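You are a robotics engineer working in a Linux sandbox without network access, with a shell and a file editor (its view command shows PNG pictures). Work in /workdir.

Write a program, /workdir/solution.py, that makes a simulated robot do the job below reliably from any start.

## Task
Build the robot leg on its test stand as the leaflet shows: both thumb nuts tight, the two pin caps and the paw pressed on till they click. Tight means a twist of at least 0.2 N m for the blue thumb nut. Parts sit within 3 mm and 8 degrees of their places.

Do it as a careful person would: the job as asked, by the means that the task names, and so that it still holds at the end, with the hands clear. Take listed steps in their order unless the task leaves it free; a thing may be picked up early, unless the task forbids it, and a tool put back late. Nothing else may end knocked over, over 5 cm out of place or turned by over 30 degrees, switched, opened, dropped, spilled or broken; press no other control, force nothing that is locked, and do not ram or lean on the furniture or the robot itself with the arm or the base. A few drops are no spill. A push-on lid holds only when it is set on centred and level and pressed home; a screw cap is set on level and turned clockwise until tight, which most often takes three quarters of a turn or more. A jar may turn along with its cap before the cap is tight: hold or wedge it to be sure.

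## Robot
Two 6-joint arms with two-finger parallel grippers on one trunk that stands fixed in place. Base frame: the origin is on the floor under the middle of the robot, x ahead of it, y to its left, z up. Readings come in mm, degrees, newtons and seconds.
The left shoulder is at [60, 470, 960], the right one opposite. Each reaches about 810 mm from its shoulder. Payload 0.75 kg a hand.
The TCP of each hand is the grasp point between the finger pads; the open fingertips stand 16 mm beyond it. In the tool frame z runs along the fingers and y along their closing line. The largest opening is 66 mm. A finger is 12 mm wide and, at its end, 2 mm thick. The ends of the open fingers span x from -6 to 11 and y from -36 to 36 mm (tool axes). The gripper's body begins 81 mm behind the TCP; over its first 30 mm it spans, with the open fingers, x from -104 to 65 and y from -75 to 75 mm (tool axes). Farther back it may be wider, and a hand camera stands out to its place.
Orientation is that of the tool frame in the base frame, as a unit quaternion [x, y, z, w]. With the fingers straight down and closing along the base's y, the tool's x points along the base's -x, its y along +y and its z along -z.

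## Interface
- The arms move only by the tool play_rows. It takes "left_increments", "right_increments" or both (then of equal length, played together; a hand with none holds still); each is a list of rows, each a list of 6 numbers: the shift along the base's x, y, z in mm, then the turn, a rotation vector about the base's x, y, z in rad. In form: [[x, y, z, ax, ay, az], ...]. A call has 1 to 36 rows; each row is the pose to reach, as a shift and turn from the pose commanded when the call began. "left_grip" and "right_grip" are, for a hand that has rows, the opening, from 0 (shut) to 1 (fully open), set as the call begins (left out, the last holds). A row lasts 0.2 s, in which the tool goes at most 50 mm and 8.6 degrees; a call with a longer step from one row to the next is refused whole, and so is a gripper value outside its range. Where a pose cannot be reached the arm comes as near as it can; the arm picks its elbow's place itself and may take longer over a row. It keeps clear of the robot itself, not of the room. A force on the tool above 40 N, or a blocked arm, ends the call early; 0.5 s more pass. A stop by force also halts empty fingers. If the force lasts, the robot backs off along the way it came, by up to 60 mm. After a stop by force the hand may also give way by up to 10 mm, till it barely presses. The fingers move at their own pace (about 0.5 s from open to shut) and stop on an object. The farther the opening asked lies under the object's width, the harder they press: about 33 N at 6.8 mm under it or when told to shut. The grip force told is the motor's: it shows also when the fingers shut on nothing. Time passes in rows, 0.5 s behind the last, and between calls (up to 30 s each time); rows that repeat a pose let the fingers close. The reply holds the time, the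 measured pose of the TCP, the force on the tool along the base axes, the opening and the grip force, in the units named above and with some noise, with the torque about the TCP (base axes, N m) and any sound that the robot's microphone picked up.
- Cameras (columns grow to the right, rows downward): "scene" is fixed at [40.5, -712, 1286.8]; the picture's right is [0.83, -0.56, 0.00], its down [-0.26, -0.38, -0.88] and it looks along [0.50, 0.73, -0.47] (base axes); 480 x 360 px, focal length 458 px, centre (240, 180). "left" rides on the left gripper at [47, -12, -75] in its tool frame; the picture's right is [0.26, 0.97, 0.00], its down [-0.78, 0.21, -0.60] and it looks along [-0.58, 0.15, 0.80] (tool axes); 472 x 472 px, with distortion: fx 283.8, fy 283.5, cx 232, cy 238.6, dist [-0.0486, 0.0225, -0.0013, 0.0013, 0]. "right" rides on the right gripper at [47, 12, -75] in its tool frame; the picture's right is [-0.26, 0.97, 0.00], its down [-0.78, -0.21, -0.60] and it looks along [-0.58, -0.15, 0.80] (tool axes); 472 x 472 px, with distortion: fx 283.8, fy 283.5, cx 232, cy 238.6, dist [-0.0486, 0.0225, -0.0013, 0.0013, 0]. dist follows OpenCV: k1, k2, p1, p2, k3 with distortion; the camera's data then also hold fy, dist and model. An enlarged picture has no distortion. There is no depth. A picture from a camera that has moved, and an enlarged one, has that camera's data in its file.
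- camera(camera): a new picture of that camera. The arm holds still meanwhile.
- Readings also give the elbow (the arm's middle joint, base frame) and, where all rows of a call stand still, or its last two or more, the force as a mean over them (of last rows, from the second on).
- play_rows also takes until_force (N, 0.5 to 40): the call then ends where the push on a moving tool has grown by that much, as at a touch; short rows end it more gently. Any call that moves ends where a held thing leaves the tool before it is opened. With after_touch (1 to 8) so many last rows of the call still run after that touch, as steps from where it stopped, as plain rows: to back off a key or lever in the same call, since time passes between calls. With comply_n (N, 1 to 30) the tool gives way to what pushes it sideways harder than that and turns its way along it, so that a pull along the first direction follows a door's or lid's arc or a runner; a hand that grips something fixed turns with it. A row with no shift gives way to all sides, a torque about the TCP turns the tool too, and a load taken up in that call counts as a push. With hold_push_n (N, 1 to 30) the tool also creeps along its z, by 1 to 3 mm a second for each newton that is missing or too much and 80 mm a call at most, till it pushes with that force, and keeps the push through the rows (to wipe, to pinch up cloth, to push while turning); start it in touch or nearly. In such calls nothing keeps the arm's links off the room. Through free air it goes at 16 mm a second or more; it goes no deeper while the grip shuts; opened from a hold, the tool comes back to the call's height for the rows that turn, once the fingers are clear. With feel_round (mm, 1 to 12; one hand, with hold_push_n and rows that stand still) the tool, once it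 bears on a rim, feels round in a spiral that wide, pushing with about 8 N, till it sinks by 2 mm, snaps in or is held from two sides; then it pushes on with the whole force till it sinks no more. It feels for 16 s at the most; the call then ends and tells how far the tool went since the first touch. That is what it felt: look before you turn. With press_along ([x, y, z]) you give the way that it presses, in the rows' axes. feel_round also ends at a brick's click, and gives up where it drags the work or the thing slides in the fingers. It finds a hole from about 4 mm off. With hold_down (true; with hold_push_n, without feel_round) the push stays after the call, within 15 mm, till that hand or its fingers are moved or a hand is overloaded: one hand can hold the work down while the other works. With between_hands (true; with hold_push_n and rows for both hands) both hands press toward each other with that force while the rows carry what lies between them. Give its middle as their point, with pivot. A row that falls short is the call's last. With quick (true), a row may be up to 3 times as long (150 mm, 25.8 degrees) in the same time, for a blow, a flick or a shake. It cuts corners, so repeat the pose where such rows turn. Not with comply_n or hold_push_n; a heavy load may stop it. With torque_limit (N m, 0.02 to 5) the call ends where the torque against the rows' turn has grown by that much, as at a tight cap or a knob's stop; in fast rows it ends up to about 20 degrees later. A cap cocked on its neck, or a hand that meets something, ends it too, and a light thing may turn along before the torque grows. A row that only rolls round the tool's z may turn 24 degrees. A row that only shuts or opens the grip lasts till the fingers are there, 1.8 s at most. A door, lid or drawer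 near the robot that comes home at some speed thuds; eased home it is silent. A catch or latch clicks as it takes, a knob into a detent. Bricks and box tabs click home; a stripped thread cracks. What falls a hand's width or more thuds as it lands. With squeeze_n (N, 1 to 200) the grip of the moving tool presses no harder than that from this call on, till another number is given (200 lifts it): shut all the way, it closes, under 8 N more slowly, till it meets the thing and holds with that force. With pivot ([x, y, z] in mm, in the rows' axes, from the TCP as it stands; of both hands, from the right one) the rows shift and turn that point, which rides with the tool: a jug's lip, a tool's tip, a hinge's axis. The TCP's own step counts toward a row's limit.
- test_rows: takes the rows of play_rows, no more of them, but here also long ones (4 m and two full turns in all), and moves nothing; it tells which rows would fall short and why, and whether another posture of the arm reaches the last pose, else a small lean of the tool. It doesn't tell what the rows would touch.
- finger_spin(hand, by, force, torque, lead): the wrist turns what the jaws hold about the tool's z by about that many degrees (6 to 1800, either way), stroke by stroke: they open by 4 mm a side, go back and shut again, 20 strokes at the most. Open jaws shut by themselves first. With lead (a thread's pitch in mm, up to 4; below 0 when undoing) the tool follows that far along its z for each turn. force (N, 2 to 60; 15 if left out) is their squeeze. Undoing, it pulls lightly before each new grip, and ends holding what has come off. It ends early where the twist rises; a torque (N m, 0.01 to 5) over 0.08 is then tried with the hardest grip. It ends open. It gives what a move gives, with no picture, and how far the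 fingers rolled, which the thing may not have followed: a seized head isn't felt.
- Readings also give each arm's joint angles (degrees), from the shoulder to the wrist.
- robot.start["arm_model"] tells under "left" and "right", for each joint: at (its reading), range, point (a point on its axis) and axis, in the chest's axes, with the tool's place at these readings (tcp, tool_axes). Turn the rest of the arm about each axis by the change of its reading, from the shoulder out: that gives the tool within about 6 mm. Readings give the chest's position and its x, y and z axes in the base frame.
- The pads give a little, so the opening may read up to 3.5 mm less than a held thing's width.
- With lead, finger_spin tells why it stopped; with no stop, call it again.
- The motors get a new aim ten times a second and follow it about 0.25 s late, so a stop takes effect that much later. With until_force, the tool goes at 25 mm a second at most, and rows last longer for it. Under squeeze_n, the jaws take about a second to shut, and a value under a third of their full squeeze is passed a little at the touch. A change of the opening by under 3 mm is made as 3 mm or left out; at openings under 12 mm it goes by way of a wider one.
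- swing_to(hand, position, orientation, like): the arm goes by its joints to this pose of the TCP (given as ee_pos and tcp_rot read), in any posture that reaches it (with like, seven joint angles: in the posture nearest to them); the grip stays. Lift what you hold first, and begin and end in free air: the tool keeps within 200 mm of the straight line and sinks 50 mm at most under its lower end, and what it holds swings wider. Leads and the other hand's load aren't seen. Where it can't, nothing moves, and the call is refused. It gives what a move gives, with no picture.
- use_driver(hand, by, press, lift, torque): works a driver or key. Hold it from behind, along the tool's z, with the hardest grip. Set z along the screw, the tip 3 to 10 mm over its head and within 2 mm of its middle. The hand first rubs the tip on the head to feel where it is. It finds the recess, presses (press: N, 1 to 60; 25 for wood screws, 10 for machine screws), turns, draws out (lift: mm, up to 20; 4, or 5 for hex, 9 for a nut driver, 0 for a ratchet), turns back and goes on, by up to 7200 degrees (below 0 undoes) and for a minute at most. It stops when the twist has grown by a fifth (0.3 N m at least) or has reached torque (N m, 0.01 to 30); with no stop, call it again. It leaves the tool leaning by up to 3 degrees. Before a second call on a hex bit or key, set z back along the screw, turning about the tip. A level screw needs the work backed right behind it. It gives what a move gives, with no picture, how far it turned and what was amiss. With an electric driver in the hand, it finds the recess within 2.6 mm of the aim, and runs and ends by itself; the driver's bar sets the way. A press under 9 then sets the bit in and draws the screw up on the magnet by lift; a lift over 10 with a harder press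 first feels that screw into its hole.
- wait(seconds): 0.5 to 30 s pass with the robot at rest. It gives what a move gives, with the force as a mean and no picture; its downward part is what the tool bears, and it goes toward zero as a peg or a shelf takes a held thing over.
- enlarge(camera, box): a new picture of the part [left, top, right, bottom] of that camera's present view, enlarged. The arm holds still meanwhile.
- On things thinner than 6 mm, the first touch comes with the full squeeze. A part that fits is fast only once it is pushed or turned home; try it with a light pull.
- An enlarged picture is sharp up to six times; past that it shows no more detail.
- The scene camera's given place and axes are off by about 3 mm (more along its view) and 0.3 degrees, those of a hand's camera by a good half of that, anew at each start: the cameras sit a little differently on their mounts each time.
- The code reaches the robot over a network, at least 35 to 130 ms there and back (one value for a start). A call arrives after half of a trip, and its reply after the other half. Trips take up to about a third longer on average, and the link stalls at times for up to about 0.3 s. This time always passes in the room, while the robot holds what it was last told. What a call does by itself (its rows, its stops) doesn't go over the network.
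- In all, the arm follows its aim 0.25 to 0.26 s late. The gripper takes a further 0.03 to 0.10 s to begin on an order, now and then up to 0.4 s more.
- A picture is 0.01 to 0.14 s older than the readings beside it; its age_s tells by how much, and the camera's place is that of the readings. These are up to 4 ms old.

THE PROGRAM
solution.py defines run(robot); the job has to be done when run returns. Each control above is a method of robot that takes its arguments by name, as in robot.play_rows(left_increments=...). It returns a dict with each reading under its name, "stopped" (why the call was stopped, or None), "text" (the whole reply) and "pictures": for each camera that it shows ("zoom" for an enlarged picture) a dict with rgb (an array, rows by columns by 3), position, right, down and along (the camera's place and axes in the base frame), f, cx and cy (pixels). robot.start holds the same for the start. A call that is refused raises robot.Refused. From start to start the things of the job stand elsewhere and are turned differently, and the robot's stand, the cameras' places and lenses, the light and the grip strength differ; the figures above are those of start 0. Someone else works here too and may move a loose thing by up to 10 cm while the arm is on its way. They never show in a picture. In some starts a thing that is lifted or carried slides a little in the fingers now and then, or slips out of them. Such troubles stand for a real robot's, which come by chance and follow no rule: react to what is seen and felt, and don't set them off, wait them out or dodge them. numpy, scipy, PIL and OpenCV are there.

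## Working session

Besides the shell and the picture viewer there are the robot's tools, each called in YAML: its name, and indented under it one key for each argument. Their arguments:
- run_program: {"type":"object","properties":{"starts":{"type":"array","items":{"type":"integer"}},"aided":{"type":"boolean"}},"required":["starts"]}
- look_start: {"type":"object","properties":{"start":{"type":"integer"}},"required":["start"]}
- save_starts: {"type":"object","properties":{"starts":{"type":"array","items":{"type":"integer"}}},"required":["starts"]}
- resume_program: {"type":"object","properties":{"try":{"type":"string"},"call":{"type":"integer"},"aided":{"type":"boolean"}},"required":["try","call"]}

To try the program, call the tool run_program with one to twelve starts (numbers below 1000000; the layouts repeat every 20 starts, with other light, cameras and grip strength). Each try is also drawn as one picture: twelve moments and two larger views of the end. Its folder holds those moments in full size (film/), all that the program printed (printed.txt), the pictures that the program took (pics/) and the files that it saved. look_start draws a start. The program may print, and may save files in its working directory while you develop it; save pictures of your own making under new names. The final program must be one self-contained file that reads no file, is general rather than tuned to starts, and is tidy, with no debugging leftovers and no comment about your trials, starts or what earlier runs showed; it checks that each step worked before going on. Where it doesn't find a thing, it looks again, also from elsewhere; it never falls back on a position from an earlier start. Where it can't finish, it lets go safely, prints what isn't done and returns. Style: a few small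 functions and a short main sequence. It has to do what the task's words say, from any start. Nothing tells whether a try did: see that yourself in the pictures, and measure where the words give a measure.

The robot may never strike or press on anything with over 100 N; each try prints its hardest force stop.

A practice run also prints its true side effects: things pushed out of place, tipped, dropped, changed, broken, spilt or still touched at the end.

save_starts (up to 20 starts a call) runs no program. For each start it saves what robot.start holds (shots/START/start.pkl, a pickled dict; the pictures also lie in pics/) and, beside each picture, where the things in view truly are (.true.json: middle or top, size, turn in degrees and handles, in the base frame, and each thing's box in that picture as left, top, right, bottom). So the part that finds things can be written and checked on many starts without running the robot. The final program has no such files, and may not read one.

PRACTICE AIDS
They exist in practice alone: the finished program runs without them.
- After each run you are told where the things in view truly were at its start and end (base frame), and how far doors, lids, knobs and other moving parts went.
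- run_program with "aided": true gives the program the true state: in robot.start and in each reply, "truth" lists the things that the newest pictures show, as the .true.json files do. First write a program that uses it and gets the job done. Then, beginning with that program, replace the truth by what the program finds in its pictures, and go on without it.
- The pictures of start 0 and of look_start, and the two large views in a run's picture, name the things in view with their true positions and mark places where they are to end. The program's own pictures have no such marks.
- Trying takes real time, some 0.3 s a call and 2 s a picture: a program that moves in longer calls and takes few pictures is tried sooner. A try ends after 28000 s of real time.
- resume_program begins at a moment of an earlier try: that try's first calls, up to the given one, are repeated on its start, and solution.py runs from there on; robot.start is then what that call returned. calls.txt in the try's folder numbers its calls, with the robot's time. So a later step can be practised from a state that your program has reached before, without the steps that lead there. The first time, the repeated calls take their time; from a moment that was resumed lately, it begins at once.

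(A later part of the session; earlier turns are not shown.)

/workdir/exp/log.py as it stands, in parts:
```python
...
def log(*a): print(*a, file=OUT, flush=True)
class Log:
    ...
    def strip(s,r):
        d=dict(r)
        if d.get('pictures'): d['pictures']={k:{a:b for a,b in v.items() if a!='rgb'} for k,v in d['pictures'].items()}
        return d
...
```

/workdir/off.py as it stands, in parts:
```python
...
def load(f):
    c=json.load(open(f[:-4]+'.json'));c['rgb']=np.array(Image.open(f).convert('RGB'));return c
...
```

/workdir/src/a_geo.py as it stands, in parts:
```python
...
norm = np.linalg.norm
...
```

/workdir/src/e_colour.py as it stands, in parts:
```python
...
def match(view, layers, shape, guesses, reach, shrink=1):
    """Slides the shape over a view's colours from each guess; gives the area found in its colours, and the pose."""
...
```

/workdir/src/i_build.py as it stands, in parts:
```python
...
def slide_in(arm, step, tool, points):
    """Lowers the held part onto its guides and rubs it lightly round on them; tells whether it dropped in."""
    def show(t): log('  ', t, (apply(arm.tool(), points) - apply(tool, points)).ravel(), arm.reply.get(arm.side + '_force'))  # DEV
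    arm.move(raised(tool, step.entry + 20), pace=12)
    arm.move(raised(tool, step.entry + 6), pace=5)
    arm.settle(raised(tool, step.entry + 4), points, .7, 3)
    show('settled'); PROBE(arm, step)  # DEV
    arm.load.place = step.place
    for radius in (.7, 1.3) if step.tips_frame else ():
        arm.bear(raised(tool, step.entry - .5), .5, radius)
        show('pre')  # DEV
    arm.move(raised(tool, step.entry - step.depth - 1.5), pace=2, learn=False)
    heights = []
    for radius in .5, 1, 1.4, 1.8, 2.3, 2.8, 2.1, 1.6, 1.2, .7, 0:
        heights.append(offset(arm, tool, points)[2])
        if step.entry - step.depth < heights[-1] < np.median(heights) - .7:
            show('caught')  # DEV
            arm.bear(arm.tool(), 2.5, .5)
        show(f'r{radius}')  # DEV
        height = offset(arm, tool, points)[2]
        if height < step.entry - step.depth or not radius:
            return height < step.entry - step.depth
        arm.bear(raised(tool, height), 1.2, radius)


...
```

```bash
cd /workdir; sed -i "s/; PROBE(arm, step)//" src/i_build.py; sed -n '100,105p;176,196p' runs/039_start125/out.txt | grep -v PROBE | ./sq 130; echo; grep -n -B8 -A8 "missed the bearing" runs/039_start122/out.txt | ./sq 130; echo; grep -h -A22 "route paw" runs/039_start119/out.txt | ./sq 110 | tail -14
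```

```text
 r0.5 [0 .6 6.4] [-3.7, 1.8, 5.8]
 r1 [.7 -.5 6.1] [-2.3, .3, 3.2]
 r1.4 [-1.7 1.9 1.2] [-6.8, 3.4, .3]
 lower 0 [0 0 1.2] [-6.8, 3.4, .3]
 stand .32 557 [.8 -.7 .2]
#43 inspect crank .7 /.76 [-.6 .5 -1.1] [.2 -.3 1.1] TRUE [-1 -1 0]
route rod .2 [] 0 [.1 inf] [0 0 1] [555.4 127.5 806]
#70 measure rod .65 251 [-.1 .1 1.1 -0 -.5 -0]
 at grip left [-.1 .5 -.9 .1 0 .2] tilt 10 [22.7 -0 13.5]
 shut 12.9 14 24 [-.5 .5 -1.2]
#71 in hand rod .66 /.86 152 [2.7 -.8 -4.7 -.1 -12 -.2] 12.9
#72 in hand rod .64 /.86 152 [-.2 0 .1 -1.2 -0 -.4] 12.9
#73 measure crank .18 67 [1 -.3 -.1 -0 -0 -.1]
TROUBLE the crank is not where it was
 down [2.4 -.9 .7 -.1 -.2 0]
 stand .55 838 [1 -.7 -.2]
#74 identify rod .95 [475.7 417 761.1] 0
route rod .2 [] 0 [.1 inf] [0 0 1] [556.1 126.7 806]
#75 measure rod .7 243 [-0 -.1 .2 .1 .6 -.1]
 at grip left [.3 -.1 .1 0 -0 -.1] tilt 10 [22.7 -0 13.5]
 shut 12.9 14 24.2 [.3 -0 .2]
#76 in hand rod .59 /.95 137 [-.5 -.3 -1 -.3 .1 .3] 12.9
#77 in hand rod .64 /.95 137 [0 0 .1 -.1 -.1 0] 12.9
#78 measure crank .56 197 [-.2 .2 .2 0 -0 -.2]
#79 measure shin 0 0 [0 0 0 0 0 0]
 guides [-.2 .1 .2 0 0 0] rise 0 tilt 10
 settled [0 0 18.1 -.4 0 18.3] [8.1, -4.4, -.2]

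100- lower 0 [1.1 -.9 3] [-3.6, 3.3, 1.6]
101- stand .48 718 [.1 -.3 -.1]
102-#43 inspect crank .65 /.72 [.4 -.9 -.6] [-.1 -.4 -.5] TRUE [0 -1 0]
103-STATE 3 call 328 t 987 cpu 305
104-route bearing 1.4 [] 0 [.6 1.6] [-0 0 1] [511.8 97.6 789.5]
105-#44 measure bearing .68 344 [.6 .1 -.6 -.2 0 0]
106- at grip left [.7 -1.3 3.4 -.2 .1 .2] tilt 30 [-2 0 15]
107- shut 0 22 19.7 [.4 -3.3 5.9]
108:TROUBLE the fingers missed the bearing
109-#45 identify bearing .48 [472.9 -52 749.1] 146
110-route bearing 2.9 [2.4 2.4 2.6 3] 4 [.6 1.6] [0 0 1] [370 0 743.5]
111-#46 measure bearing .64 376 [-0 .2 .6 0 .4 .1]
112- at grip right [.6 .5 1.5 -0 -0 -0] tilt 10 [-2 -0 15]
113- shut 20.2 22 25.1 [2.6 1.9 1.7]
114-#47 in hand bearing .54 /.64 300 [1.2 -.2 .5 .1 2 .1] 20.2
115- down [-.8 -.2 .5 0 .1 .2]
116-#48 identify bearing .64 [369.1 -.5 744.1] 180

#143 measure shin .45 47 [.3 -.1 .1 0 -0 -.3]
 PROBE [.58, .42, .06] [.45, 47] [.71, .67] [1 -1 1 -1 -1 1]
 r0.5 [.9 2 9.6] [-4.1, -9.3, .2]
 r1 [-.3 2 10] [-.4, -.7, 1.3]
 r1.4 [-.3 .9 9.3] [3, 7, 6.1]
 r1.8 [-0 .7 9.5] [-2.9, -4.9, .8]
 r2.3 [.3 .4 9.6] [-3.6, -5.8, 3.3]
 r2.8 [1.8 2.6 10.3] [1.1, -.8, .3]
 r2.1 [1.1 -.4 9.3] [-1.1, .5, 3.5]
 r1.6 [.6 .2 9.2] [.2, -.5, 6]
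 r1.2 [1.4 .3 9.3] [-.9, -1.6, 4.3]
 r0.7 [-1.2 2.5 9.4] [-1.3, -3, 1.3]
 r0 [.7 .8 9.2] [-2.2, -2.2, 3.2]
#144 in hand paw .53 /.62 230 [1.1 .3 -1.4 .4 1 .4] 30.5
```

```bash
cd /workdir; cat runs/03[3-9]_*/out.txt | grep "heard" | sort | uniq -c | sort -rn | cut -c1-120 | head; grep -h "TROUBLE" runs/03[3-9]_*/out.txt | sed 's/row [0-9]*//; s/the [a-z]* is no longer/X is no longer/' | cut -c1-90 | sort | uniq -c | sort -rn | head -20; grep -B2 -A3 "no longer" runs/03[3-9]_*/out.txt | ./sq 120 | head -30; cat src/a_geo.py | sed -n 1,30p
```

```text
     55    heard snap
      1    heard thud, thud
     12 TROUBLE no way to grip the nut
      6 TROUBLE the left arm stopped: stopped in  (left hand): the held thing left the tool; the c
      6 TROUBLE the frame does not come to lie right
      6 TROUBLE no way to grip the crank as it lay
      6 TROUBLE no way to grip the cap
      6 TROUBLE no way to grip the bearing
      5 TROUBLE no frame is to be seen
      2 TROUBLE the right arm stopped: stopped in  (right hand): the held thing left the tool; the
      2 TROUBLE the crank does not find its guides
      2 TROUBLE no way to grip the nut as it lay
      2 TROUBLE X is no longer where it was
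      1 TROUBLE the stand is not where it was
      1 TROUBLE the servo does not come to lie right
      1 TROUBLE the frame is not where it was
      1 TROUBLE the fingers missed the bearing
      1 TROUBLE the crank is not where it was
      1 TROUBLE the bearing does not find its guides
runs/035_start92/out.txt-route bearing [2.1] [2 2.4]
runs/035_start92/out.txt-#66 measure bearing 0 378 [-.2 -.7 .1 0 -0 0]
runs/035_start92/out.txt:TROUBLE the bearing is no longer where it was
runs/035_start92/out.txt- stand .53 719 [0 -.6 .1]
runs/035_start92/out.txt- stand .54 736 [-0 .6 -0]
runs/035_start92/out.txt-#67 inspect frame .61 /.71 [-.4 -0 -.3 -.5 -.1 -.6] [-.3 .3 -0] TRUE [0 0 0]
--
runs/035_start94/out.txt-route nut [inf inf 3 2.9 3.1 4 3 2.8 2.8 3.7 3 3.6 3.2 4] [.1 .6]
runs/035_start94/out.txt-#112 measure nut .03 300 [-.2 .1 -.3 .1 0 .1]
runs/035_start94/out.txt:TROUBLE the nut is no longer where it was
runs/035_start94/out.txt-#113 identify nut .22 [467.1 -514.5 753.5] 90
runs/035_start94/out.txt-area nut 183 [617.8 -105.7]
runs/035_start94/out.txt-#114 identify nut .37 [617.1 -104 750.5] 55
import contextlib
import itertools
import operator

import cv2
import numpy as np
from scipy.spatial import ConvexHull
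from scipy.spatial.transform import Rotation

# ---------------------------------------------------------------- poses (4 x 4, mm)

X, Y, Z = np.eye(3)
DEG = np.pi / 180
norm = np.linalg.norm
inv = np.linalg.inv
first = operator.itemgetter(0)


def unit(v):
    return v / (norm(v, axis=-1, keepdims=True) + 1e-12)


def pose(p=(0, 0, 0), R=np.eye(3)):
    T = np.eye(4)
    T[:3, :3], T[:3, 3] = R, p
    return T


def rot(vector):
    return cv2.Rodrigues(np.array(vector, float))[0]
```

```bash
cd /workdir; cat > t19.py <<'E'
import glob,pickle,re,numpy as np,json
for d in sorted(glob.glob('runs/03[2-9]_start*')):
    try: log=pickle.load(open(d+'/log.pkl','rb'))
    except Exception: continue
    seen={};out=[];tcp=[]
    for i,(n,k,r) in enumerate(log):
        for s in('left','right'):
            if s+'_ee_pos' in r and r[s+'_ee_pos'][2]<830: tcp.append(r[s+'_ee_pos'])
        for t in r.get('truth') or []:
            c=np.array(t['centre']);L=seen.setdefault(t['name'],[]);many=2 if t['name'].split()[-1] in('bearing','cap','nut','spacer') else 1
            if L and min(np.linalg.norm(c-p) for p in L)<12: continue
            if len(L)>=many and (not tcp or np.linalg.norm(np.array(tcp)-c,axis=1).min()>70): out.append((i,t['name'].split()[-1],c.round().tolist()))
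            L.append(c)
    if out: print(d,out[:4])
E
python t19.py
```

```text
runs/032_start80 [(153, 'spacer', [402.0, -151.0, 761.0]), (194, 'frame', [433.0, 32.0, 877.0]), (199, 'frame', [475.0, 54.0, 862.0]), (200, 'frame', [476.0, 54.0, 848.0])]
runs/032_start82 [(197, 'frame', [451.0, 183.0, 868.0]), (202, 'frame', [450.0, 145.0, 861.0]), (203, 'frame', [451.0, 144.0, 847.0]), (207, 'frame', [451.0, 145.0, 835.0])]
runs/032_start83 [(179, 'frame', [536.0, 205.0, 875.0]), (184, 'frame', [510.0, 160.0, 862.0]), (185, 'frame', [511.0, 162.0, 847.0]), (314, 'bearing', [428.0, 168.0, 837.0])]
runs/032_start84 [(184, 'frame', [444.0, 126.0, 877.0]), (189, 'frame', [486.0, 98.0, 862.0]), (190, 'frame', [486.0, 99.0, 848.0]), (337, 'bearing', [456.0, -7.0, 838.0])]
runs/032_start88 [(349, 'frame', [465.0, 111.0, 878.0]), (354, 'frame', [463.0, 58.0, 864.0]), (355, 'frame', [464.0, 58.0, 849.0]), (359, 'frame', [462.0, 60.0, 833.0])]
runs/032_start91 [(179, 'frame', [457.0, 220.0, 877.0]), (184, 'frame', [496.0, 191.0, 863.0]), (185, 'frame', [499.0, 189.0, 849.0]), (189, 'frame', [498.0, 191.0, 836.0])]
runs/034_start82 [(180, 'frame', [449.0, 182.0, 870.0]), (185, 'frame', [449.0, 145.0, 860.0]), (186, 'frame', [450.0, 145.0, 847.0]), (189, 'frame', [451.0, 145.0, 832.0])]
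runs/034_start83 [(102, 'cap', [598.0, -189.0, 756.0]), (163, 'frame', [534.0, 207.0, 877.0]), (168, 'frame', [510.0, 159.0, 863.0]), (169, 'frame', [511.0, 161.0, 847.0])]
runs/034_start84 [(168, 'frame', [442.0, 126.0, 877.0]), (173, 'frame', [485.0, 98.0, 863.0]), (174, 'frame', [484.0, 98.0, 847.0]), (315, 'bearing', [459.0, -1.0, 842.0])]
runs/034_start93 [(160, 'frame', [245.0, -72.0, 871.0]), (165, 'frame', [289.0, -99.0, 858.0]), (166, 'frame', [290.0, -100.0, 843.0]), (174, 'frame', [291.0, -99.0, 17.0])]
runs/034_start94 [(177, 'frame', [490.0, 117.0, 878.0]), (182, 'frame', [534.0, 91.0, 865.0]), (183, 'frame', [532.0, 90.0, 845.0]), (241, 'servo', [449.0, 73.0, 841.0])]
runs/034_start99 [(212, 'frame', [478.0, 98.0, 874.0]), (217, 'frame', [478.0, 58.0, 865.0]), (218, 'frame', [480.0, 62.0, 847.0]), (588, 'bearing', [398.0, 44.0, 838.0])]
runs/035_start82 [(97, 'crank', [436.0, -190.0, 761.0]), (192, 'frame', [405.0, 123.0, 873.0]), (197, 'frame', [450.0, 146.0, 861.0]), (198, 'frame', [451.0, 145.0, 846.0])]
runs/035_start89 [(286, 'frame', [372.0, -9.0, 878.0]), (291, 'frame', [399.0, 35.0, 857.0]), (293, 'frame', [399.0, 34.0, 843.0]), (298, 'frame', [399.0, 34.0, 830.0])]
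runs/035_start92 [(177, 'frame', [384.0, 76.0, 876.0]), (182, 'frame', [428.0, 101.0, 863.0]), (183, 'frame', [427.0, 99.0, 848.0]), (214, 'servo', [347.0, 89.0, 856.0])]
runs/035_start94 [(172, 'frame', [489.0, 118.0, 877.0]), (177, 'frame', [533.0, 90.0, 863.0]), (178, 'frame', [532.0, 89.0, 848.0]), (182, 'frame', [532.0, 89.0, 836.0])]
runs/035_start97 [(99, 'spacer', [435.0, -179.0, 761.0]), (168, 'frame', [430.0, 145.0, 875.0]), (173, 'frame', [449.0, 186.0, 859.0]), (175, 'frame', [450.0, 186.0, 845.0])]
runs/036_start82 [(12, 'nut', [556.0, -260.0, 758.0]), (133, 'nut', [410.0, 151.0, 847.0]), (134, 'nut', [402.0, 212.0, 856.0]), (138, 'nut', [388.0, 201.0, 851.0])]
runs/037_start105 [(171, 'frame', [478.0, 169.0, 875.0]), (176, 'frame', [519.0, 142.0, 861.0]), (177, 'frame', [520.0, 144.0, 844.0]), (181, 'frame', [521.0, 143.0, 832.0])]
runs/037_start106 [(186, 'frame', [512.0, 125.0, 877.0]), (191, 'frame', [486.0, 82.0, 863.0]), (192, 'frame', [485.0, 81.0, 847.0]), (198, 'frame', [485.0, 81.0, 834.0])]
runs/037_start109 [(200, 'frame', [374.0, -9.0, 877.0]), (205, 'frame', [401.0, 35.0, 858.0]), (208, 'frame', [398.0, 34.0, 843.0]), (211, 'frame', [399.0, 34.0, 830.0])]
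runs/037_start112 [(177, 'frame', [385.0, 75.0, 877.0]), (182, 'frame', [429.0, 100.0, 863.0]), (183, 'frame', [427.0, 99.0, 848.0]), (186, 'frame', [428.0, 98.0, 836.0])]
runs/037_start113 [(200, 'frame', [588.0, -25.0, 859.0]), (205, 'frame', [584.0, 26.0, 862.0]), (206, 'frame', [586.0, 26.0, 847.0]), (269, 'servo', [629.0, 88.0, 847.0])]
runs/037_start116 [(197, 'frame', [528.0, 108.0, 879.0]), (202, 'frame', [501.0, 62.0, 866.0]), (203, 'frame', [503.0, 64.0, 847.0]), (209, 'frame', [502.0, 62.0, 835.0])]
runs/039_start101 [(166, 'frame', [414.0, 18.0, 880.0]), (171, 'frame', [439.0, 59.0, 860.0]), (173, 'frame', [438.0, 59.0, 847.0]), (179, 'frame', [438.0, 59.0, 830.0])]
runs/039_start119 [(176, 'frame', [503.0, 104.0, 876.0]), (181, 'frame', [477.0, 58.0, 863.0]), (182, 'frame', [480.0, 60.0, 849.0]), (186, 'frame', [480.0, 61.0, 836.0])]
runs/039_start122 [(179, 'frame', [449.0, 182.0, 868.0]), (184, 'frame', [449.0, 144.0, 861.0]), (185, 'frame', [450.0, 144.0, 847.0]), (194, 'frame', [450.0, 145.0, 832.0])]
runs/039_start125 [(166, 'frame', [479.0, 171.0, 877.0]), (171, 'frame', [521.0, 143.0, 863.0]), (172, 'frame', [522.0, 143.0, 848.0]), (202, 'servo', [379.0, 16.0, 827.0])]
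runs/039_start129 [(183, 'frame', [433.0, 107.0, 875.0]), (184, 'frame', [425.0, 77.0, 878.0]), (189, 'frame', [397.0, 31.0, 863.0]), (190, 'frame', [398.0, 33.0, 849.0])]
runs/039_start133 [(170, 'frame', [563.0, 74.0, 880.0]), (175, 'frame', [586.0, 29.0, 865.0]), (176, 'frame', [586.0, 27.0, 851.0]), (182, 'frame', [586.0, 27.0, 839.0])]
```

```bash
cd /workdir; python - <<'E'
import pickle,glob,re
log=pickle.load(open('runs/039_start101/log.pkl','rb'))
for n,k,r in log[::-1]:
    t=[t for t in r.get('truth') or [] if 'nut' in t['name']]
    if t: print(t[0]);break
for d in sorted(glob.glob('runs/03[5-9]_start*')):
    o=[];row=''
    for l in open(d+'/out.txt'):
        m=re.match(r'STOP stopped in row (\d+).*torque',l)
        if m: row='r'+m[1]
        m=re.match(r'\s+twist (\w+) (\d+) (\d+) turned (\d+) \[(.*?)\]',l)
        if m: o.append(f'{m[1][0]}{m[2]}/{m[3]}:{m[4]}{row}({m[5].split(",")[2].strip()})');row=''
        m=re.match(r'#\d+ inspect nut.*?\[(.*?)\]',l)
        if m: o.append('h'+m[1].split()[2])
    if o: print(d[-7:],' '.join(o))
E
```

```text
{'name': 'blue thumb nut', 'centre': [355.0, 60.0, 819.0], 'size': [26.0, 26.0, 15.0], 'yaw': -178.0, 'tilt': 0, 'foot_top_z': [812.0, 827.0]}
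start94 h6.2 l180/0:2340r7(-0.23) h-0.1 l180/0:180r3(-0.18) h0. h6.1 l120/20:2160r6(-0.35) h0.2 l120/20:0r22(-0.2) h-0.3
start97 h6.2 l180/0:2160r10(-0.27) h0.3 l180/0:0r5(-0.13) h-0.3 h5.9 l180/0:2160r8(-0.19) h0.2 l180/0:0r3(-0.16) h0.
start82 h5.8 l180/0:2160r21(-0.27) h-0.3 l180/0:180r3(-0.11) h-0.4 h5.4 l180/0:2160r5(-0.22) h-0.4 l180/0:180r7(-0.18) h-0.4
tart105 h5.1 l180/0:2160r11(-0.35) h-1. l180/0:0r8(-0.3) h-1.1 h5.2 l150/10:2100r17(-0.31) h-0.8 l160/10:0r3(-0.37) h-0.6
tart106 h5.7 l100/30:2100r30(-0.3) h0.8 l100/30:0r3(-0.27) h1.5 h5.8 l180/0:2160r7(-0.19) h-0.7 h-0.4 h-0.2 l180/0:0r7(-0.15) h0.3
tart109 h6.4 l180/0:2160r7(-0.19) h0.4 l180/0:0r17(0.05) h0.5 h6.1 l180/0:2160r11(-0.23) h-0.4 l180/0:0r5(-0.23) h-0.5
tart112 h6.6 l180/0:2160r7(-0.18) h0.5 l180/0:0r3(-0.24) h0.5 h6.1 l180/0:2160r8(-0.24) h0.2 l180/0:0r3(-0.33) h0.2
tart116 h5.8 l90/30:2160r9(-0.24) h-0.2 l90/30:0r3(-0.39) h-0.3 h6. l170/10:2210r3(-0.27) h0. l160/10:0r3(-0.27) h0.
tart101 h6. l180/0:2160r4(-0.18) h0.2 l180/0:180r36(-0.17) h-0.2 h5.8 l180/10:2160r8(-0.25) h-0.4 l180/10:0r3(-0.19) h-0.4
tart119 h5.9 l100/20:2100r20(-0.32) h-0.1 l120/30:0r4(-0.28) h-0.1 h5.7 l180/0:2160r12(-0.32) h0.3 l180/0:0r8(-0.24) h0.7
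tart122 h5.3 l180/0:2160r8(-0.21) h-0.7 h-0.7 l180/0:180r13(-0.19) h-0.7 h5.6 l180/0:2700(-0.03) h-0.5 l180/0:360r28(-0.22) h-0.8
tart125 h5.1 l180/0:2160r21(-0.22) h-0.6 l180/0:0r4(-0.13) h-0.9 h5.3 l150/10:2100r23(-0.28) h-0.8 l160/10:320r13(-0.17) h-0.6
tart129 h6. l180/0:2160r9(-0.28) h0.2 l180/0:0r4(-0.22) h-0.2 h5.9 l180/0:2160r6(-0.37) h-0.2 l180/0:0r26(-0.24) h-0.
tart133 h5.9 l40/50:2240r3(-0.07) h-0.2 l30/50:90r3(-0.14) h-0.3 h5.8 l90/40:2160r13(-0.15) h-0.5 l70/30:0r8(-0.27) h-0.2
```

```bash
cd /workdir && ls && wc -l src/*.py && cat mk && cat src/h_cell.py
```

```text
an.py
armfit.py
b2.pkl
bun.py
bund.py
bund2.py
bund3.py
cl2.py
clo.py
dbg.py
dev.py
e.py
exp
fing.py
kp.py
ls.py
mk
models_dev.py
mont.py
off.py
old_fit.py
old_geo.py
p0.txt
p1.pkl
p1.txt
pics
reach.py
rec0.pkl
rec1.pkl
rep
runs
sh
shots
solution.py
sq
src
start0
sub.py
t1.py
t10.py
t11.py
t12.py
t13.py
t14.py
t15.py
t16.py
t17.py
t18.py
t19.py
t2.py
t3.py
t4.py
t5.py
t6.py
t7.py
t8.py
t9.py
t_cal.py
t_col.py
t_dim.py
t_dim2.py
t_dim3.py
t_gam.py
t_noise.py
t_ov.py
t_plan.py
t_rec.py
t_rec2.py
t_stock.py
v
  171 src/a_geo.py
  184 src/b_arm.py
  179 src/c_fit.py
   82 src/d_parts.py
  192 src/e_colour.py
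   56 src/f_calib.py
  148 src/g_plan.py
  430 src/h_cell.py
  258 src/i_build.py
   14 src/j_main.py
 1714 total
#!/bin/sh
cat src/*.py exp/log.py exp/$1.py > solution.py; python -c "import ast;ast.parse(open('solution.py').read())"


# ---------------------------------------------------------------- the work place

# point looked at, distance, roll and lean of the hand
SURVEY = dict(
    left=[((440, 410), 330, 0, (0, 0)), ((430, 380), 300, 110, (0, -15)), ((470, 400), 300, -100, (20, 10)),
          ((400, 130), 360, -20, (-5, 0)), ((470, 80), 330, 130, (20, 10)), ((440, 60), 340, -110, (15, -20)),
          ((540, 60), 360, 30, (15, 15)), ((330, 40), 330, 70, (5, -15))],
    right=[((340, -240), 330, -40, (0, 0)), ((450, -280), 300, 100, (5, -15)), ((600, -230), 330, -20, (5, 0)),
           ((440, -170), 300, -130, (20, 15)), ((340, -60), 330, 40, (0, -10)), ((460, 40), 360, 130, (25, 10)),
           ((580, -70), 340, -70, (15, 0)), ((410, -170), 310, -10, (-8, 0))])
LOOK_ALIKES = ("servo", "paw"), ("bearing", "cap", "spacer"), ("shin", "cover", "frame")
CLEAR = .4          # the score from which a part counts as recognised
DOWN = np.diag([-1., 1, -1])
TIPS = np.array([turn @ pose(R=rot(Y * tilt * DEG) @ DOWN) @ pose((np.clip(tilt / 3, -5, 5) - 2.85, 0, -17))
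                 for turn in turns(Z, 15) for tilt in range(-50, 51, 10)])      # with the fingertips at the origin


class Part(Thing):
    """A part of the leg: its last pose, how clearly it was seen, its place on the stand and the grip on it."""

    def __init__(self, name):
        super().__init__(name, KINDS[name].shape)
        self.kind, self.clarity = KINDS[name], 0
        self.last = self.place = self.grip = self.span = None


def padded(points, margin):
    return points + unit(points - points.mean(0)) * margin


def bulk(arm):
    """Points on the hand and on what it holds, in the tool's frame."""
    return np.vstack([HAND, apply(inv(arm.load.grip), arm.load.shape.probes)]) if arm.load else HAND


def viewing(arm, point, distance, roll, lean, ray=(-.27, 0, 1)):
    """The tool's pose from which its camera sees the point along this ray of the tool."""
    reach = point - arm.shoulder[:3, 3]
    R = rot(Z * np.arctan2(reach[1], reach[0])) @ rot(np.r_[lean[1], -lean[0], 0] * DEG) @ rot(Z * roll * DEG) @ DOWN
    return pose(point - R @ (unit(np.array(ray)) * distance + arm.mount[:3, 3]), R)


class Cell:
    """Both arms and all that is known about the things on the table."""

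    def __init__(self, robot, names):
        self.arms, self.parked = [Arm(robot, "left"), Arm(robot, "right")], set()
        self.parts = [Part(name) for name in sorted(names, key=lambda name: -KINDS[name].shape.radius)]
        self.stand, self.boards = Thing("stand", STAND), [Thing("board", BOARD), Thing("board", BOARD)]
        self.things, self.built, self.drawn = [], {}, set()
        self.sides, self.table_edge = itertools.cycle((0, 20, -20)), None

    def known(self, without=None):
        return [thing for thing in self.things if thing is not without and thing.T is not None]

    def ground(self, without=None):
        return Ground(self.known(without))

    def screens(self, without=None):
        return [(thing.shape, thing.T, -.1) for thing in self.known(without)]

    def clicks(self):
        return sum(arm.clicks for arm in self.arms)

    def park(self, arm):
        if arm not in self.parked:
            self.travel(arm, pose((280, 440 * arm.sign, 1120), DOWN), park=True)
            self.parked.add(arm)

    def travel(self, arm, T, grip=None, park=False):
        """Takes the hand, and a part in it, to T over everything on the table."""
        if not park:
            self.park(self.arms[arm is self.arms[0]])
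            self.parked.discard(arm)
        arm.anchor()
        ground, hand = self.ground(), bulk(arm)

        def rise(tool):
            return max(ground.depths(tool, hand, [25])[0] + 15, TABLE + 60 - apply(tool, hand)[:, 2].min(), 0)

        def joints(tool):
            return arm.joints(tool).clip(LOWEST_JOINTS, HIGHEST_JOINTS)

        start, end = joints(raised(arm.tool(), rise(arm.tool()))), joints(raised(T, rise(T)))
        path = np.linspace(start, end, int((abs(end - start) * [1, 1, 1, .5, .5, .5]).max() / 3) + 2)
        for q in [*path, *path]:
            q[1] += rise(arm.tool(q)) / forward(q)[1][2, 1]
        arm.play([q + arm.sag(q) + arm.trim for q in [*path, path[-1]]], grip)
        if not park:
            arm.move(T, pace=20)

    def overlook(self):
        """Pictures of the whole table from both hands, each time from somewhat other sides."""
        views, turn = [], next(self.sides)
        for arm in self.arms:
            for point, distance, roll, lean in SURVEY[arm.side]:
                self.travel(arm, viewing(arm, np.array([*point, TABLE + 10.]), distance, roll + turn, lean), grip=66)
                views.append(arm.look())
            arm.green = board_green(views[-len(SURVEY[arm.side]):])
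        return views

    def landmarks(self):
        """Finds the boards and the stand between them, and from them the arms' errors; gives the views."""
        for _ in range(3):
            views = self.overlook()
            overview = Overview(views)
            for board, y in zip(self.boards, (390, -190)):
                board.T = overview.find(BOARD, 480, y, 140, range(-120, -59, 5))[1]
            self.stand.T = overview.find(STAND, *(self.boards[0].T + self.boards[1].T)[:2, 3] / 2, 130, range(0, 360, 6))[1]
            things = [self.stand, *self.boards]
            for search in 45, 15, 0:
                agreed = calibrate(self.arms, views, things, sight(views, things, search))
            log('agreed', agreed)  # DEV
            if agreed.min() >= 3:
                return views
        raise Trouble("the stand and the boards are not clearly seen")

    def survey(self):
        """Finds all that is on the table."""
        views = self.landmarks()
        for arm in self.arms:
            arm.blind = 1.5
        for view in views:
            view.place()
        for part in self.parts:
            part.T = None if part.place is None else self.stand.T @ part.place
        overview = Overview(views)
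        self.table_edge = overview.on_level(np.argwhere(overview.table)[:, ::-1], TABLE)[:, 0].min() - 16
        foot = overview.find(LEAFLET_FOOT, 720, 110, 130, range(-15, 16, 5))[1]
        beside = [Thing("furniture", shape, flat(*board.T[:2, 3], TABLE)) for shape, board in zip((CHEST, BENCH), self.boards)]
        beside += [Thing("leaflet", LEAFLET, foot), Thing("cradles", CRADLES, self.boards[0].T)]
        self.things = [self.stand, *self.boards, *beside, *self.parts]
        self.take_stock(views)

    def observe(self, points, other=None, without=None):
        """A close, slanting picture of these points past the other things, from another side than an other view."""
        centre, ground, choices = points.mean(0), self.ground(), []
        distance = max(165, 2 * norm(points - centre, axis=1).max())
        for arm in self.arms:
            tools = np.array([viewing(arm, centre, distance * k, roll, (lean, 0), arm.mount[:3, 2])
                              for k in (1, 1.3, 1.7) for roll in range(0, 360, 20) for lean in range(-15, 50, 15)])
            eyes = (tools @ arm.mount)[:, :3, 3]
            sights = unit(eyes - centre)
            costs = strain(arm, tools) + 20 * (sights[:, 2] - .78) ** 2 + norm(eyes - centre, axis=1) / 150
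            costs += .3 * (arm in self.parked) + 1e3 * (ground.depths(tools, HAND, [10])[0] > -12)
            if other:
                costs += 10 * (sights @ unit(other.T[:3, 3] - centre) - .6).clip(0)
            choices += [(cost, arm, tool) for cost, tool in zip(costs, tools) if cost < 1e3]

        def cost(choice):
            return choice[0] - 4 * View.foreseen(*choice[1:]).shows(points, self.screens(without)).mean()

        if not choices:
            raise Trouble("no hand can look there")
        _, arm, tool = min(sorted(choices, key=first)[:60], key=cost)
        self.travel(arm, tool, grip=66)
        return arm.look(padded(points, 12))

    def observe_twice(self, points, without=None):
        one = self.observe(points, None, without)
        return one, self.observe(points, one, without)

    def track_stand(self, views):
        """Follows the stand, which stands loose, and what is built on it; tells whether it was seen."""
        fit = Fit(STAND, self.stand.T, views, spread((2, 2, .01), (.01, .01, .5)), 3, self.screens(self.stand), .3)
        log('  stand', round(fit.score, 2), fit.count, g6(fit.T, self.stand.T)[[0, 1, 5]])  # DEV
        if fit.score > .2:
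            self.stand.T = fit.T
            for part in self.parts:
                if part.place is not None and part.T is not None:
                    part.T = fit.T @ part.place
        return fit.score > .2

    def take_stock(self, views):
        """Has a close look at whatever these views show that may be a missing part: first by colours, then at anything."""
        ruled_out, sightings = [], []
        for part in [*self.parts] * 3 + [None] * 4:
            missing = [other for other in self.parts if other.T is None]
            if part in missing:
                alike = next((names for names in LOOK_ALIKES if part.name in names), ())
                shape, missing = part.shape, [part, *[other for other in missing if other.name in alike]]
            elif part is None and missing:
                shape = BLOB
            else:
                continue
            yaws = range(0, 360, 8) if part and not part.kind.round else [0]
            area, T = Overview(views, self.known() + ruled_out, 2).find(shape, 490, 80, 600, yaws, (9, 20, 30))
            log('area', part and part.name, round(area), apply(T, shape.middle)[:2])  # DEV
            if area > 5:
                sightings.append(self.identify(missing, shape, T))
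                if not self.accept(*sightings[-1], CLEAR):
                    ruled_out.append(Thing("nothing", SPOT, flat(*apply(T, shape.middle)[:2], TABLE)))
        for sighting in sorted(sightings, key=first, reverse=True):
            self.accept(*sighting, .7 * CLEAR)

    def identify(self, parts, shape, T):
        """Looks from two sides at a shape glimpsed at T; gives a score, the pose and which of these parts it is."""
        point = apply(T, shape.middle)
        rise = self.ground().depths(pose(point), np.zeros((1, 3)), [3])[0] + 8
        point = point + Z * rise
        points = ring(28, point[2], *point[:2], 12) if shape.radius < 50 else apply(raised(T, rise), shape.probes[::5])
        try:
            views = self.observe_twice(points)
        except Trouble:
            return 0, T, parts[0]
        found = max([(*recognise(part.kind, views, point, self.known(), self.ground(), [T] * (part.shape is shape)), part)
                     for part in {part.name: part for part in parts[::-1]}.values()], key=first)
        score, T, part = found; log(shown(part.shape, T, views), 'identify', part.name, round(score, 2), apply(T, part.shape.middle), round(np.arccos(np.clip(T[2, 2], -1, 1)) / DEG))  # DEV
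        return found

    def accept(self, score, T, part, least):
        """Notes that a missing part lies at T, if it was seen well enough there and nothing else lies there."""
        middle = apply(T, [part.shape.middle])
        if score < least or part.T is not None or any(other.shape.inside(apply(inv(other.T), middle), -1)[0] for other in self.known()):
            return False
        part.T, part.last, part.clarity = T, T, score
        return True

    def find(self, name):
        """A loose part of this name. Parts that went missing are looked for where they were, then everywhere."""
        lost = [part for part in self.parts if part.T is None and part.last is not None]
        for part in lost:
            if part.T is None and not self.accept(*self.identify([part], part.shape, part.last), .85 * CLEAR):
                part.last = None
        for again in range(3):
            loose = [part for part in self.parts if part.name == name and part.place is None and part.T is not None]
            if loose and (again or all(part.T is not None for part in lost)):
                return max(loose, key=lambda part: abs(part.T[2, 2]) + part.clarity / 10)
            if again < 2:
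                self.take_stock(self.overlook())
        raise Trouble(f"no {name} is to be seen")

    def resting_places(self, part, ground):
        """Poses, with their costs, in which the part could be put down on level ground for a new grip."""
        heights = ground.grown[1]
        even = cv2.morphologyEx(heights, cv2.MORPH_GRADIENT, np.ones((3, 3))) < .5
        even[:int(self.table_edge - ground.CORNER[0])] = False
        room = cv2.distanceTransform(even.astype("u1"), cv2.DIST_L2, 3)
        cells = np.mgrid[250:620:5, -200:240:5].reshape(2, -1).T
        level = heights[tuple((cells - ground.CORNER).T)]
        far = np.max([norm(cells - arm.shoulder[:2, 3], axis=1) for arm in self.arms], 0)
        on_stand = STAND.inside(apply(inv(self.stand.T), np.c_[cells, level - 1]))
        risks = (self.table_edge + 80 - cells[:, 0]).clip(0) / 120 + on_stand + np.where(level > TABLE + 12, np.inf, 0)
        upright = (part.last @ part.kind.twins)[:, 2, 2].max()
        for tilt in [0] if upright > .7 or part.name == "bearing" else [0, 90] if upright > -.7 else [0, 90, 105, 180]:
            for yaw in [0] if part.kind.round and tilt % 180 == 0 else range(0, 360, 30 if part.shape.radius < 50 else 15):
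                T = flat(0, 0, 0, yaw) @ pose(R=rot(X * tilt * DEG)) @ pose(-part.shape.middle)
                points = apply(T, part.shape.probes)
                footprint = np.unique(points[:, :2] // 4, axis=0).astype(int) * 4 + 2
                clear = room[tuple((cells[:, None] + footprint - ground.CORNER).T)].min(0)
                costs = np.where(clear > 5, risks + (1 - clear / 40).clip(0), np.inf)
                for _ in range(4):
                    best = np.argmin(costs + (far - 560).clip(0) / 100)
                    if np.isfinite(costs[best]):
                        yield costs[best], pose((*cells[best], level[best] - points[:, 2].min())) @ T
                    costs[norm(cells - cells[best], axis=1) < 45] = np.inf

    def route(self, part, goal, drop):
        """The arm, the tool's pose and the grip for taking a part, and where to take it: the goal or a resting place."""
        kind, ground = part.kind, self.ground(part)

        def costs(T, drop=0):
            return options(self.arms, ground, kind, T, kind.grips, kind.spans, drop)

        sunk = max(ground.depths(part.T, part.shape.corners, [-3])[0], 0)
        (take, tools, rises), leave = costs(raised(part.T, sunk), 1.5), costs(goal, drop)[0] + kind.costs
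        take += rises
        routes = [(take + leave, goal)]
        rests = list(self.resting_places(part, ground)) if routes[0][0].min() > leave.min() + 1.5 else []
        if rests:
            holds = np.array([costs(T)[0] + cost / 2 for cost, T in rests])
            between = np.array([(hold + kind.costs + holds).min((1, 2)) for hold in holds]) + 1
            onward = (holds + leave).min((1, 2)) + 1
            for _ in range(2):
                onward = np.minimum(onward, (between + onward).min(1))
            routes += [(take + hold + kind.costs + then, T) for hold, then, (_, T) in zip(holds, onward, rests)]
        cost, T = min(routes, key=lambda route: route[0].min())
        log('route', part.name, np.round(routes[0][0].min(), 1), np.sort([r[0].min() for r in routes[1:]])[:4], len(rests), leave.min(1), T[:3, 2], apply(T, part.shape.middle))  # DEV
        if not np.isfinite(cost.min()):
            self.make_room(part)
            raise Trouble(f"no way to grip the {part.name} as it lay")
        a, g = np.unravel_index(cost.argmin(), cost.shape)
        return self.arms[a], raised(tools[a, g], rises[a, g] - sunk), g, T

    def touch(self, points, opening):
        """Brings the fingertips, so far open, down just over the easiest of these points; gives the arm and the pose."""
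        tools = np.vstack([pose(point) @ TIPS for point in points])
        crowding = self.ground().crowding(raised(tools, 3), np.full(len(tools), opening), 0, 3)[0]
        costs = np.array([strain(arm, tools) + crowding for arm in self.arms])
        if not np.isfinite(costs.min()):
            raise Trouble("no hand can reach there")
        a, k = np.unravel_index(costs.argmin(), costs.shape)
        arm, tool = self.arms[a], tools[k]
        self.travel(arm, raised(tool, 45), grip=opening)
        arm.move(raised(tool, 25))
        arm.settle(raised(tool, 22), within=1, tries=3)
        arm.move(raised(tool, 4), pace=4)
        arm.settle(raised(tool, 3), within=.8, tries=2)
        log('  touch', arm.side, round(np.arccos(-tool[2, 2]) / DEG), g6(arm.tool(), tool))  # DEV
        return arm, tool

    def make_room(self, part):
        """If a part lies behind a board's rail, draws that board a little toward the robot, but only once."""
        for board in self.boards:
            along, beyond, _ = apply(inv(board.T) @ part.T, part.shape.middle)
            if abs(along) < 150 and beyond > 134 and board not in self.drawn:
                arm, tool = self.touch(apply(board.T, [(x, 156, 14) for x in (0, 15, -15)]), 0)
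                self.drawn.add(board)
                arm.move(raised(pose(-36 * board.T[:3, 1]) @ tool, 2), pace=3, learn=False)
                log('  drawn', g6(arm.tool(), tool), arm.reply.get(arm.side + '_force'))  # DEV
                arm.move(raised(pose(8 * board.T[:3, 1]) @ arm.tool(), 40), pace=6)
                self.survey()
                return

    def measure(self, arm, thing, shift, turn, reach, around=None):
        """Looks at a thing that lies still, or at the piece of it around some points, and fits it anew."""
        view = arm.look(padded(apply(thing.T, thing.shape.corners) if around is None else around, reach))
        if arm.load:
            view.screens.append((arm.load.shape, view.tool @ inv(arm.load.grip), 1))
        fit = locate(view, thing.shape, thing.T, spread(shift, turn), reach, self.screens(thing))
        log(shown(thing.shape, fit.T, [view], self.screens(thing), thing.T), 'measure', thing.name, round(fit.score, 2), fit.count, g6(fit.T, thing.T))  # DEV
        return fit

    def measure_in_hand(self, arm):
        """Sees how the part sits in the fingers, where it can slide, tip and turn a little."""
        part, fits = arm.load, []
        view = arm.look(padded(apply(arm.tool() @ inv(part.grip), part.shape.corners), 8))
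        up = part.grip[2, :3]
        for turn in 0 * Y, 3 * Y, -3 * Y, 3 * up, -3 * up, 7 * Y, -7 * Y, 6 * up, -6 * up, 13 * Y, -13 * Y, 22 * Y, -22 * Y:
            fits.append(locate(view, part.shape, view.tool @ about(Z * 12, turn * DEG) @ inv(part.grip),
                               spread((2, 1, 2), (.7, 1.5, 1.5)), 6, frame=view.tool @ pose(Z * 12)))
            if fits[0].score > .75 * part.clarity:
                break
        fit = max(fits, key=lambda fit: fit.score + .03 * (fit is fits[0]))
        log(shown(part.shape, fit.T, [view], (), view.tool @ inv(part.grip)), 'in hand', part.name, round(fit.score, 2), f'/{part.clarity:.2f}', fit.count, g6(inv(view.tool) @ fit.T, inv(part.grip)), arm.opening)  # DEV
        if fit.score < .35 * part.clarity:
            raise Trouble(f"the {part.name} is not clearly seen in the fingers")
        part.grip = inv(fit.T) @ view.tool

    def vantage(self, arm, hover, targets):
        """A pose at or beside the hover pose from which the camera sees most of some things near some points."""
        def sees(tool):
            if not np.isfinite(strain(arm, raised(tool, -25))) or ground.depths(tool, bulk(arm), [6])[0] > -6:
                return 0
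            view, seen = View.foreseen(arm, tool), []
            load = [(arm.load.shape, tool @ inv(arm.load.grip), 2)] if arm.load else []
            for thing, point in targets:
                points = apply(thing.T, thing.shape.probes)
                points = np.vstack([points[norm(points - point, axis=1) < 30][::2], ring(6, point[2], *point[:2], 12)])
                shown = view.shows(points, load, 30)
                seen.append(shown.mean() + shown[-12:].mean())
            return np.sqrt(seen).mean() - norm(tool[:2, 3] - hover[:2, 3]) / 500

        ground = self.ground()
        return max((pose(shift) @ hover for shift in [Z * 0, *ring(20, 0, n=8), *ring(35, 5, n=12), *ring(50, 10, n=12)]), key=sees)

    def pick(self, arm, part, tool, grip):
        """Looks at the part once more, grips it, lifts it and sees how it sits."""
        width, part.span = part.kind.widths[grip], part.kind.spans[grip]
        self.travel(arm, self.vantage(arm, raised(tool, 45), [(part, apply(tool, Z * 10))]), grip=66)
        fit = self.measure(arm, part, (3, 3, 2), (.7, .7, 3), 12)
        shift = norm(apply(fit.T, part.shape.middle) - apply(part.T, part.shape.middle))
        tool, part.last, part.T = fit.T @ inv(part.T) @ tool, fit.T, None
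        if fit.score < .45 * part.clarity or shift > 5:
            raise Trouble(f"the {part.name} is no longer where it was")
        up = unit(Z - tool[:3, 1] * tool[2, 1])
        arm.move(raised(tool, 40), grip=part.span + SLACK + 2)
        for height, pace in (22, 10), (8, 5), (1, 4):
            arm.move(pose(up * height) @ tool, pace)
        arm.settle(tool, within=1, tries=2)
        log('  at grip', arm.side, g6(arm.tool(), tool), 'tilt', round(np.arccos(-tool[2, 2]) / DEG), (inv(tool) @ part.last @ [*part.shape.middle, 1])[:3])  # DEV
        arm.grip(0)
        log('  shut', arm.opening, width, arm.reply[arm.side + '_grip_force'], gap(arm.tool(), tool)[:3])  # DEV
        if not -4 < arm.opening - width < 2:
            raise Trouble(f"the fingers missed the {part.name}")
        arm.load, part.grip = part, inv(part.last) @ arm.tool()
        part.grip = part.grip @ pose(Y * (inv(part.grip) @ inv(part.last) @ tool)[1, 3])
        arm.move(raised(arm.tool(), 50))
        self.measure_in_hand(arm)

    def hold_at(self, arm, goal, drop):
        """What it costs to set the held part at the goal, the tool's pose for it, and how far above that it must stay."""
        part = arm.load
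        found = options([arm], self.ground(), part.kind, goal, part.grip[None], np.array([part.span]), drop)
        return [value[0, 0] for value in found]

    def let_go(self, arm):
        arm.grip(max(arm.opening + 1, arm.load.span if arm.load else 0) + SLACK)
        arm.load = None
        arm.move(raised(arm.tool(), 45))

    def put_down(self, arm, places):
        """Puts the held part down at the best of these places, or as it hangs if none of them can be reached."""
        part = arm.load
        T = min(places, key=lambda place: place[0] + min(self.hold_at(arm, place[1], 5)[0], 99))[1]
        cost, tool, _ = self.hold_at(arm, T, 5)
        if not np.isfinite(cost):
            held = arm.tool() @ inv(part.grip)
            shift = apply(T, part.shape.middle) - apply(held, part.shape.middle)
            tool = pose(shift) @ arm.tool()
            tool = raised(tool, self.ground().depths(tool, bulk(arm), [3])[0])
        self.travel(arm, raised(tool, 20))
        arm.move(raised(tool, 6), pace=5)
        arm.settle(raised(tool, 3), within=1.5, tries=2)
        arm.move(raised(tool, -1), pace=2, learn=False)
        log('  down', gap(arm.tool(), tool) / [1, 1, 1, DEG, DEG, DEG])  # DEV
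        part.last, part.place = arm.tool() @ inv(part.grip), None
        self.let_go(arm)

    def fetch(self, name, place):
        """Gets a part into a hand, gripped so that it can go to its place; gives the arm."""
        for _ in range(5):
            part, goal = self.find(name), self.stand.T @ place
            arm, tool, grip, T = self.route(part, goal, 6)
            self.pick(arm, part, tool, grip)
            if T is goal:
                return arm
            self.put_down(arm, [(0, T)])
        raise Trouble(f"the {name} does not come to lie right")

    def free_hands(self):
        """After a step that went wrong: puts down what is held, opens the fingers and lifts them."""
        for arm in self.arms:
            if arm.load and arm.opening > 3:
                self.put_down(arm, [*self.resting_places(arm.load, self.ground()), (50, arm.load.last)])
            elif arm not in self.parked:
                self.let_go(arm)
                self.park(arm)
```

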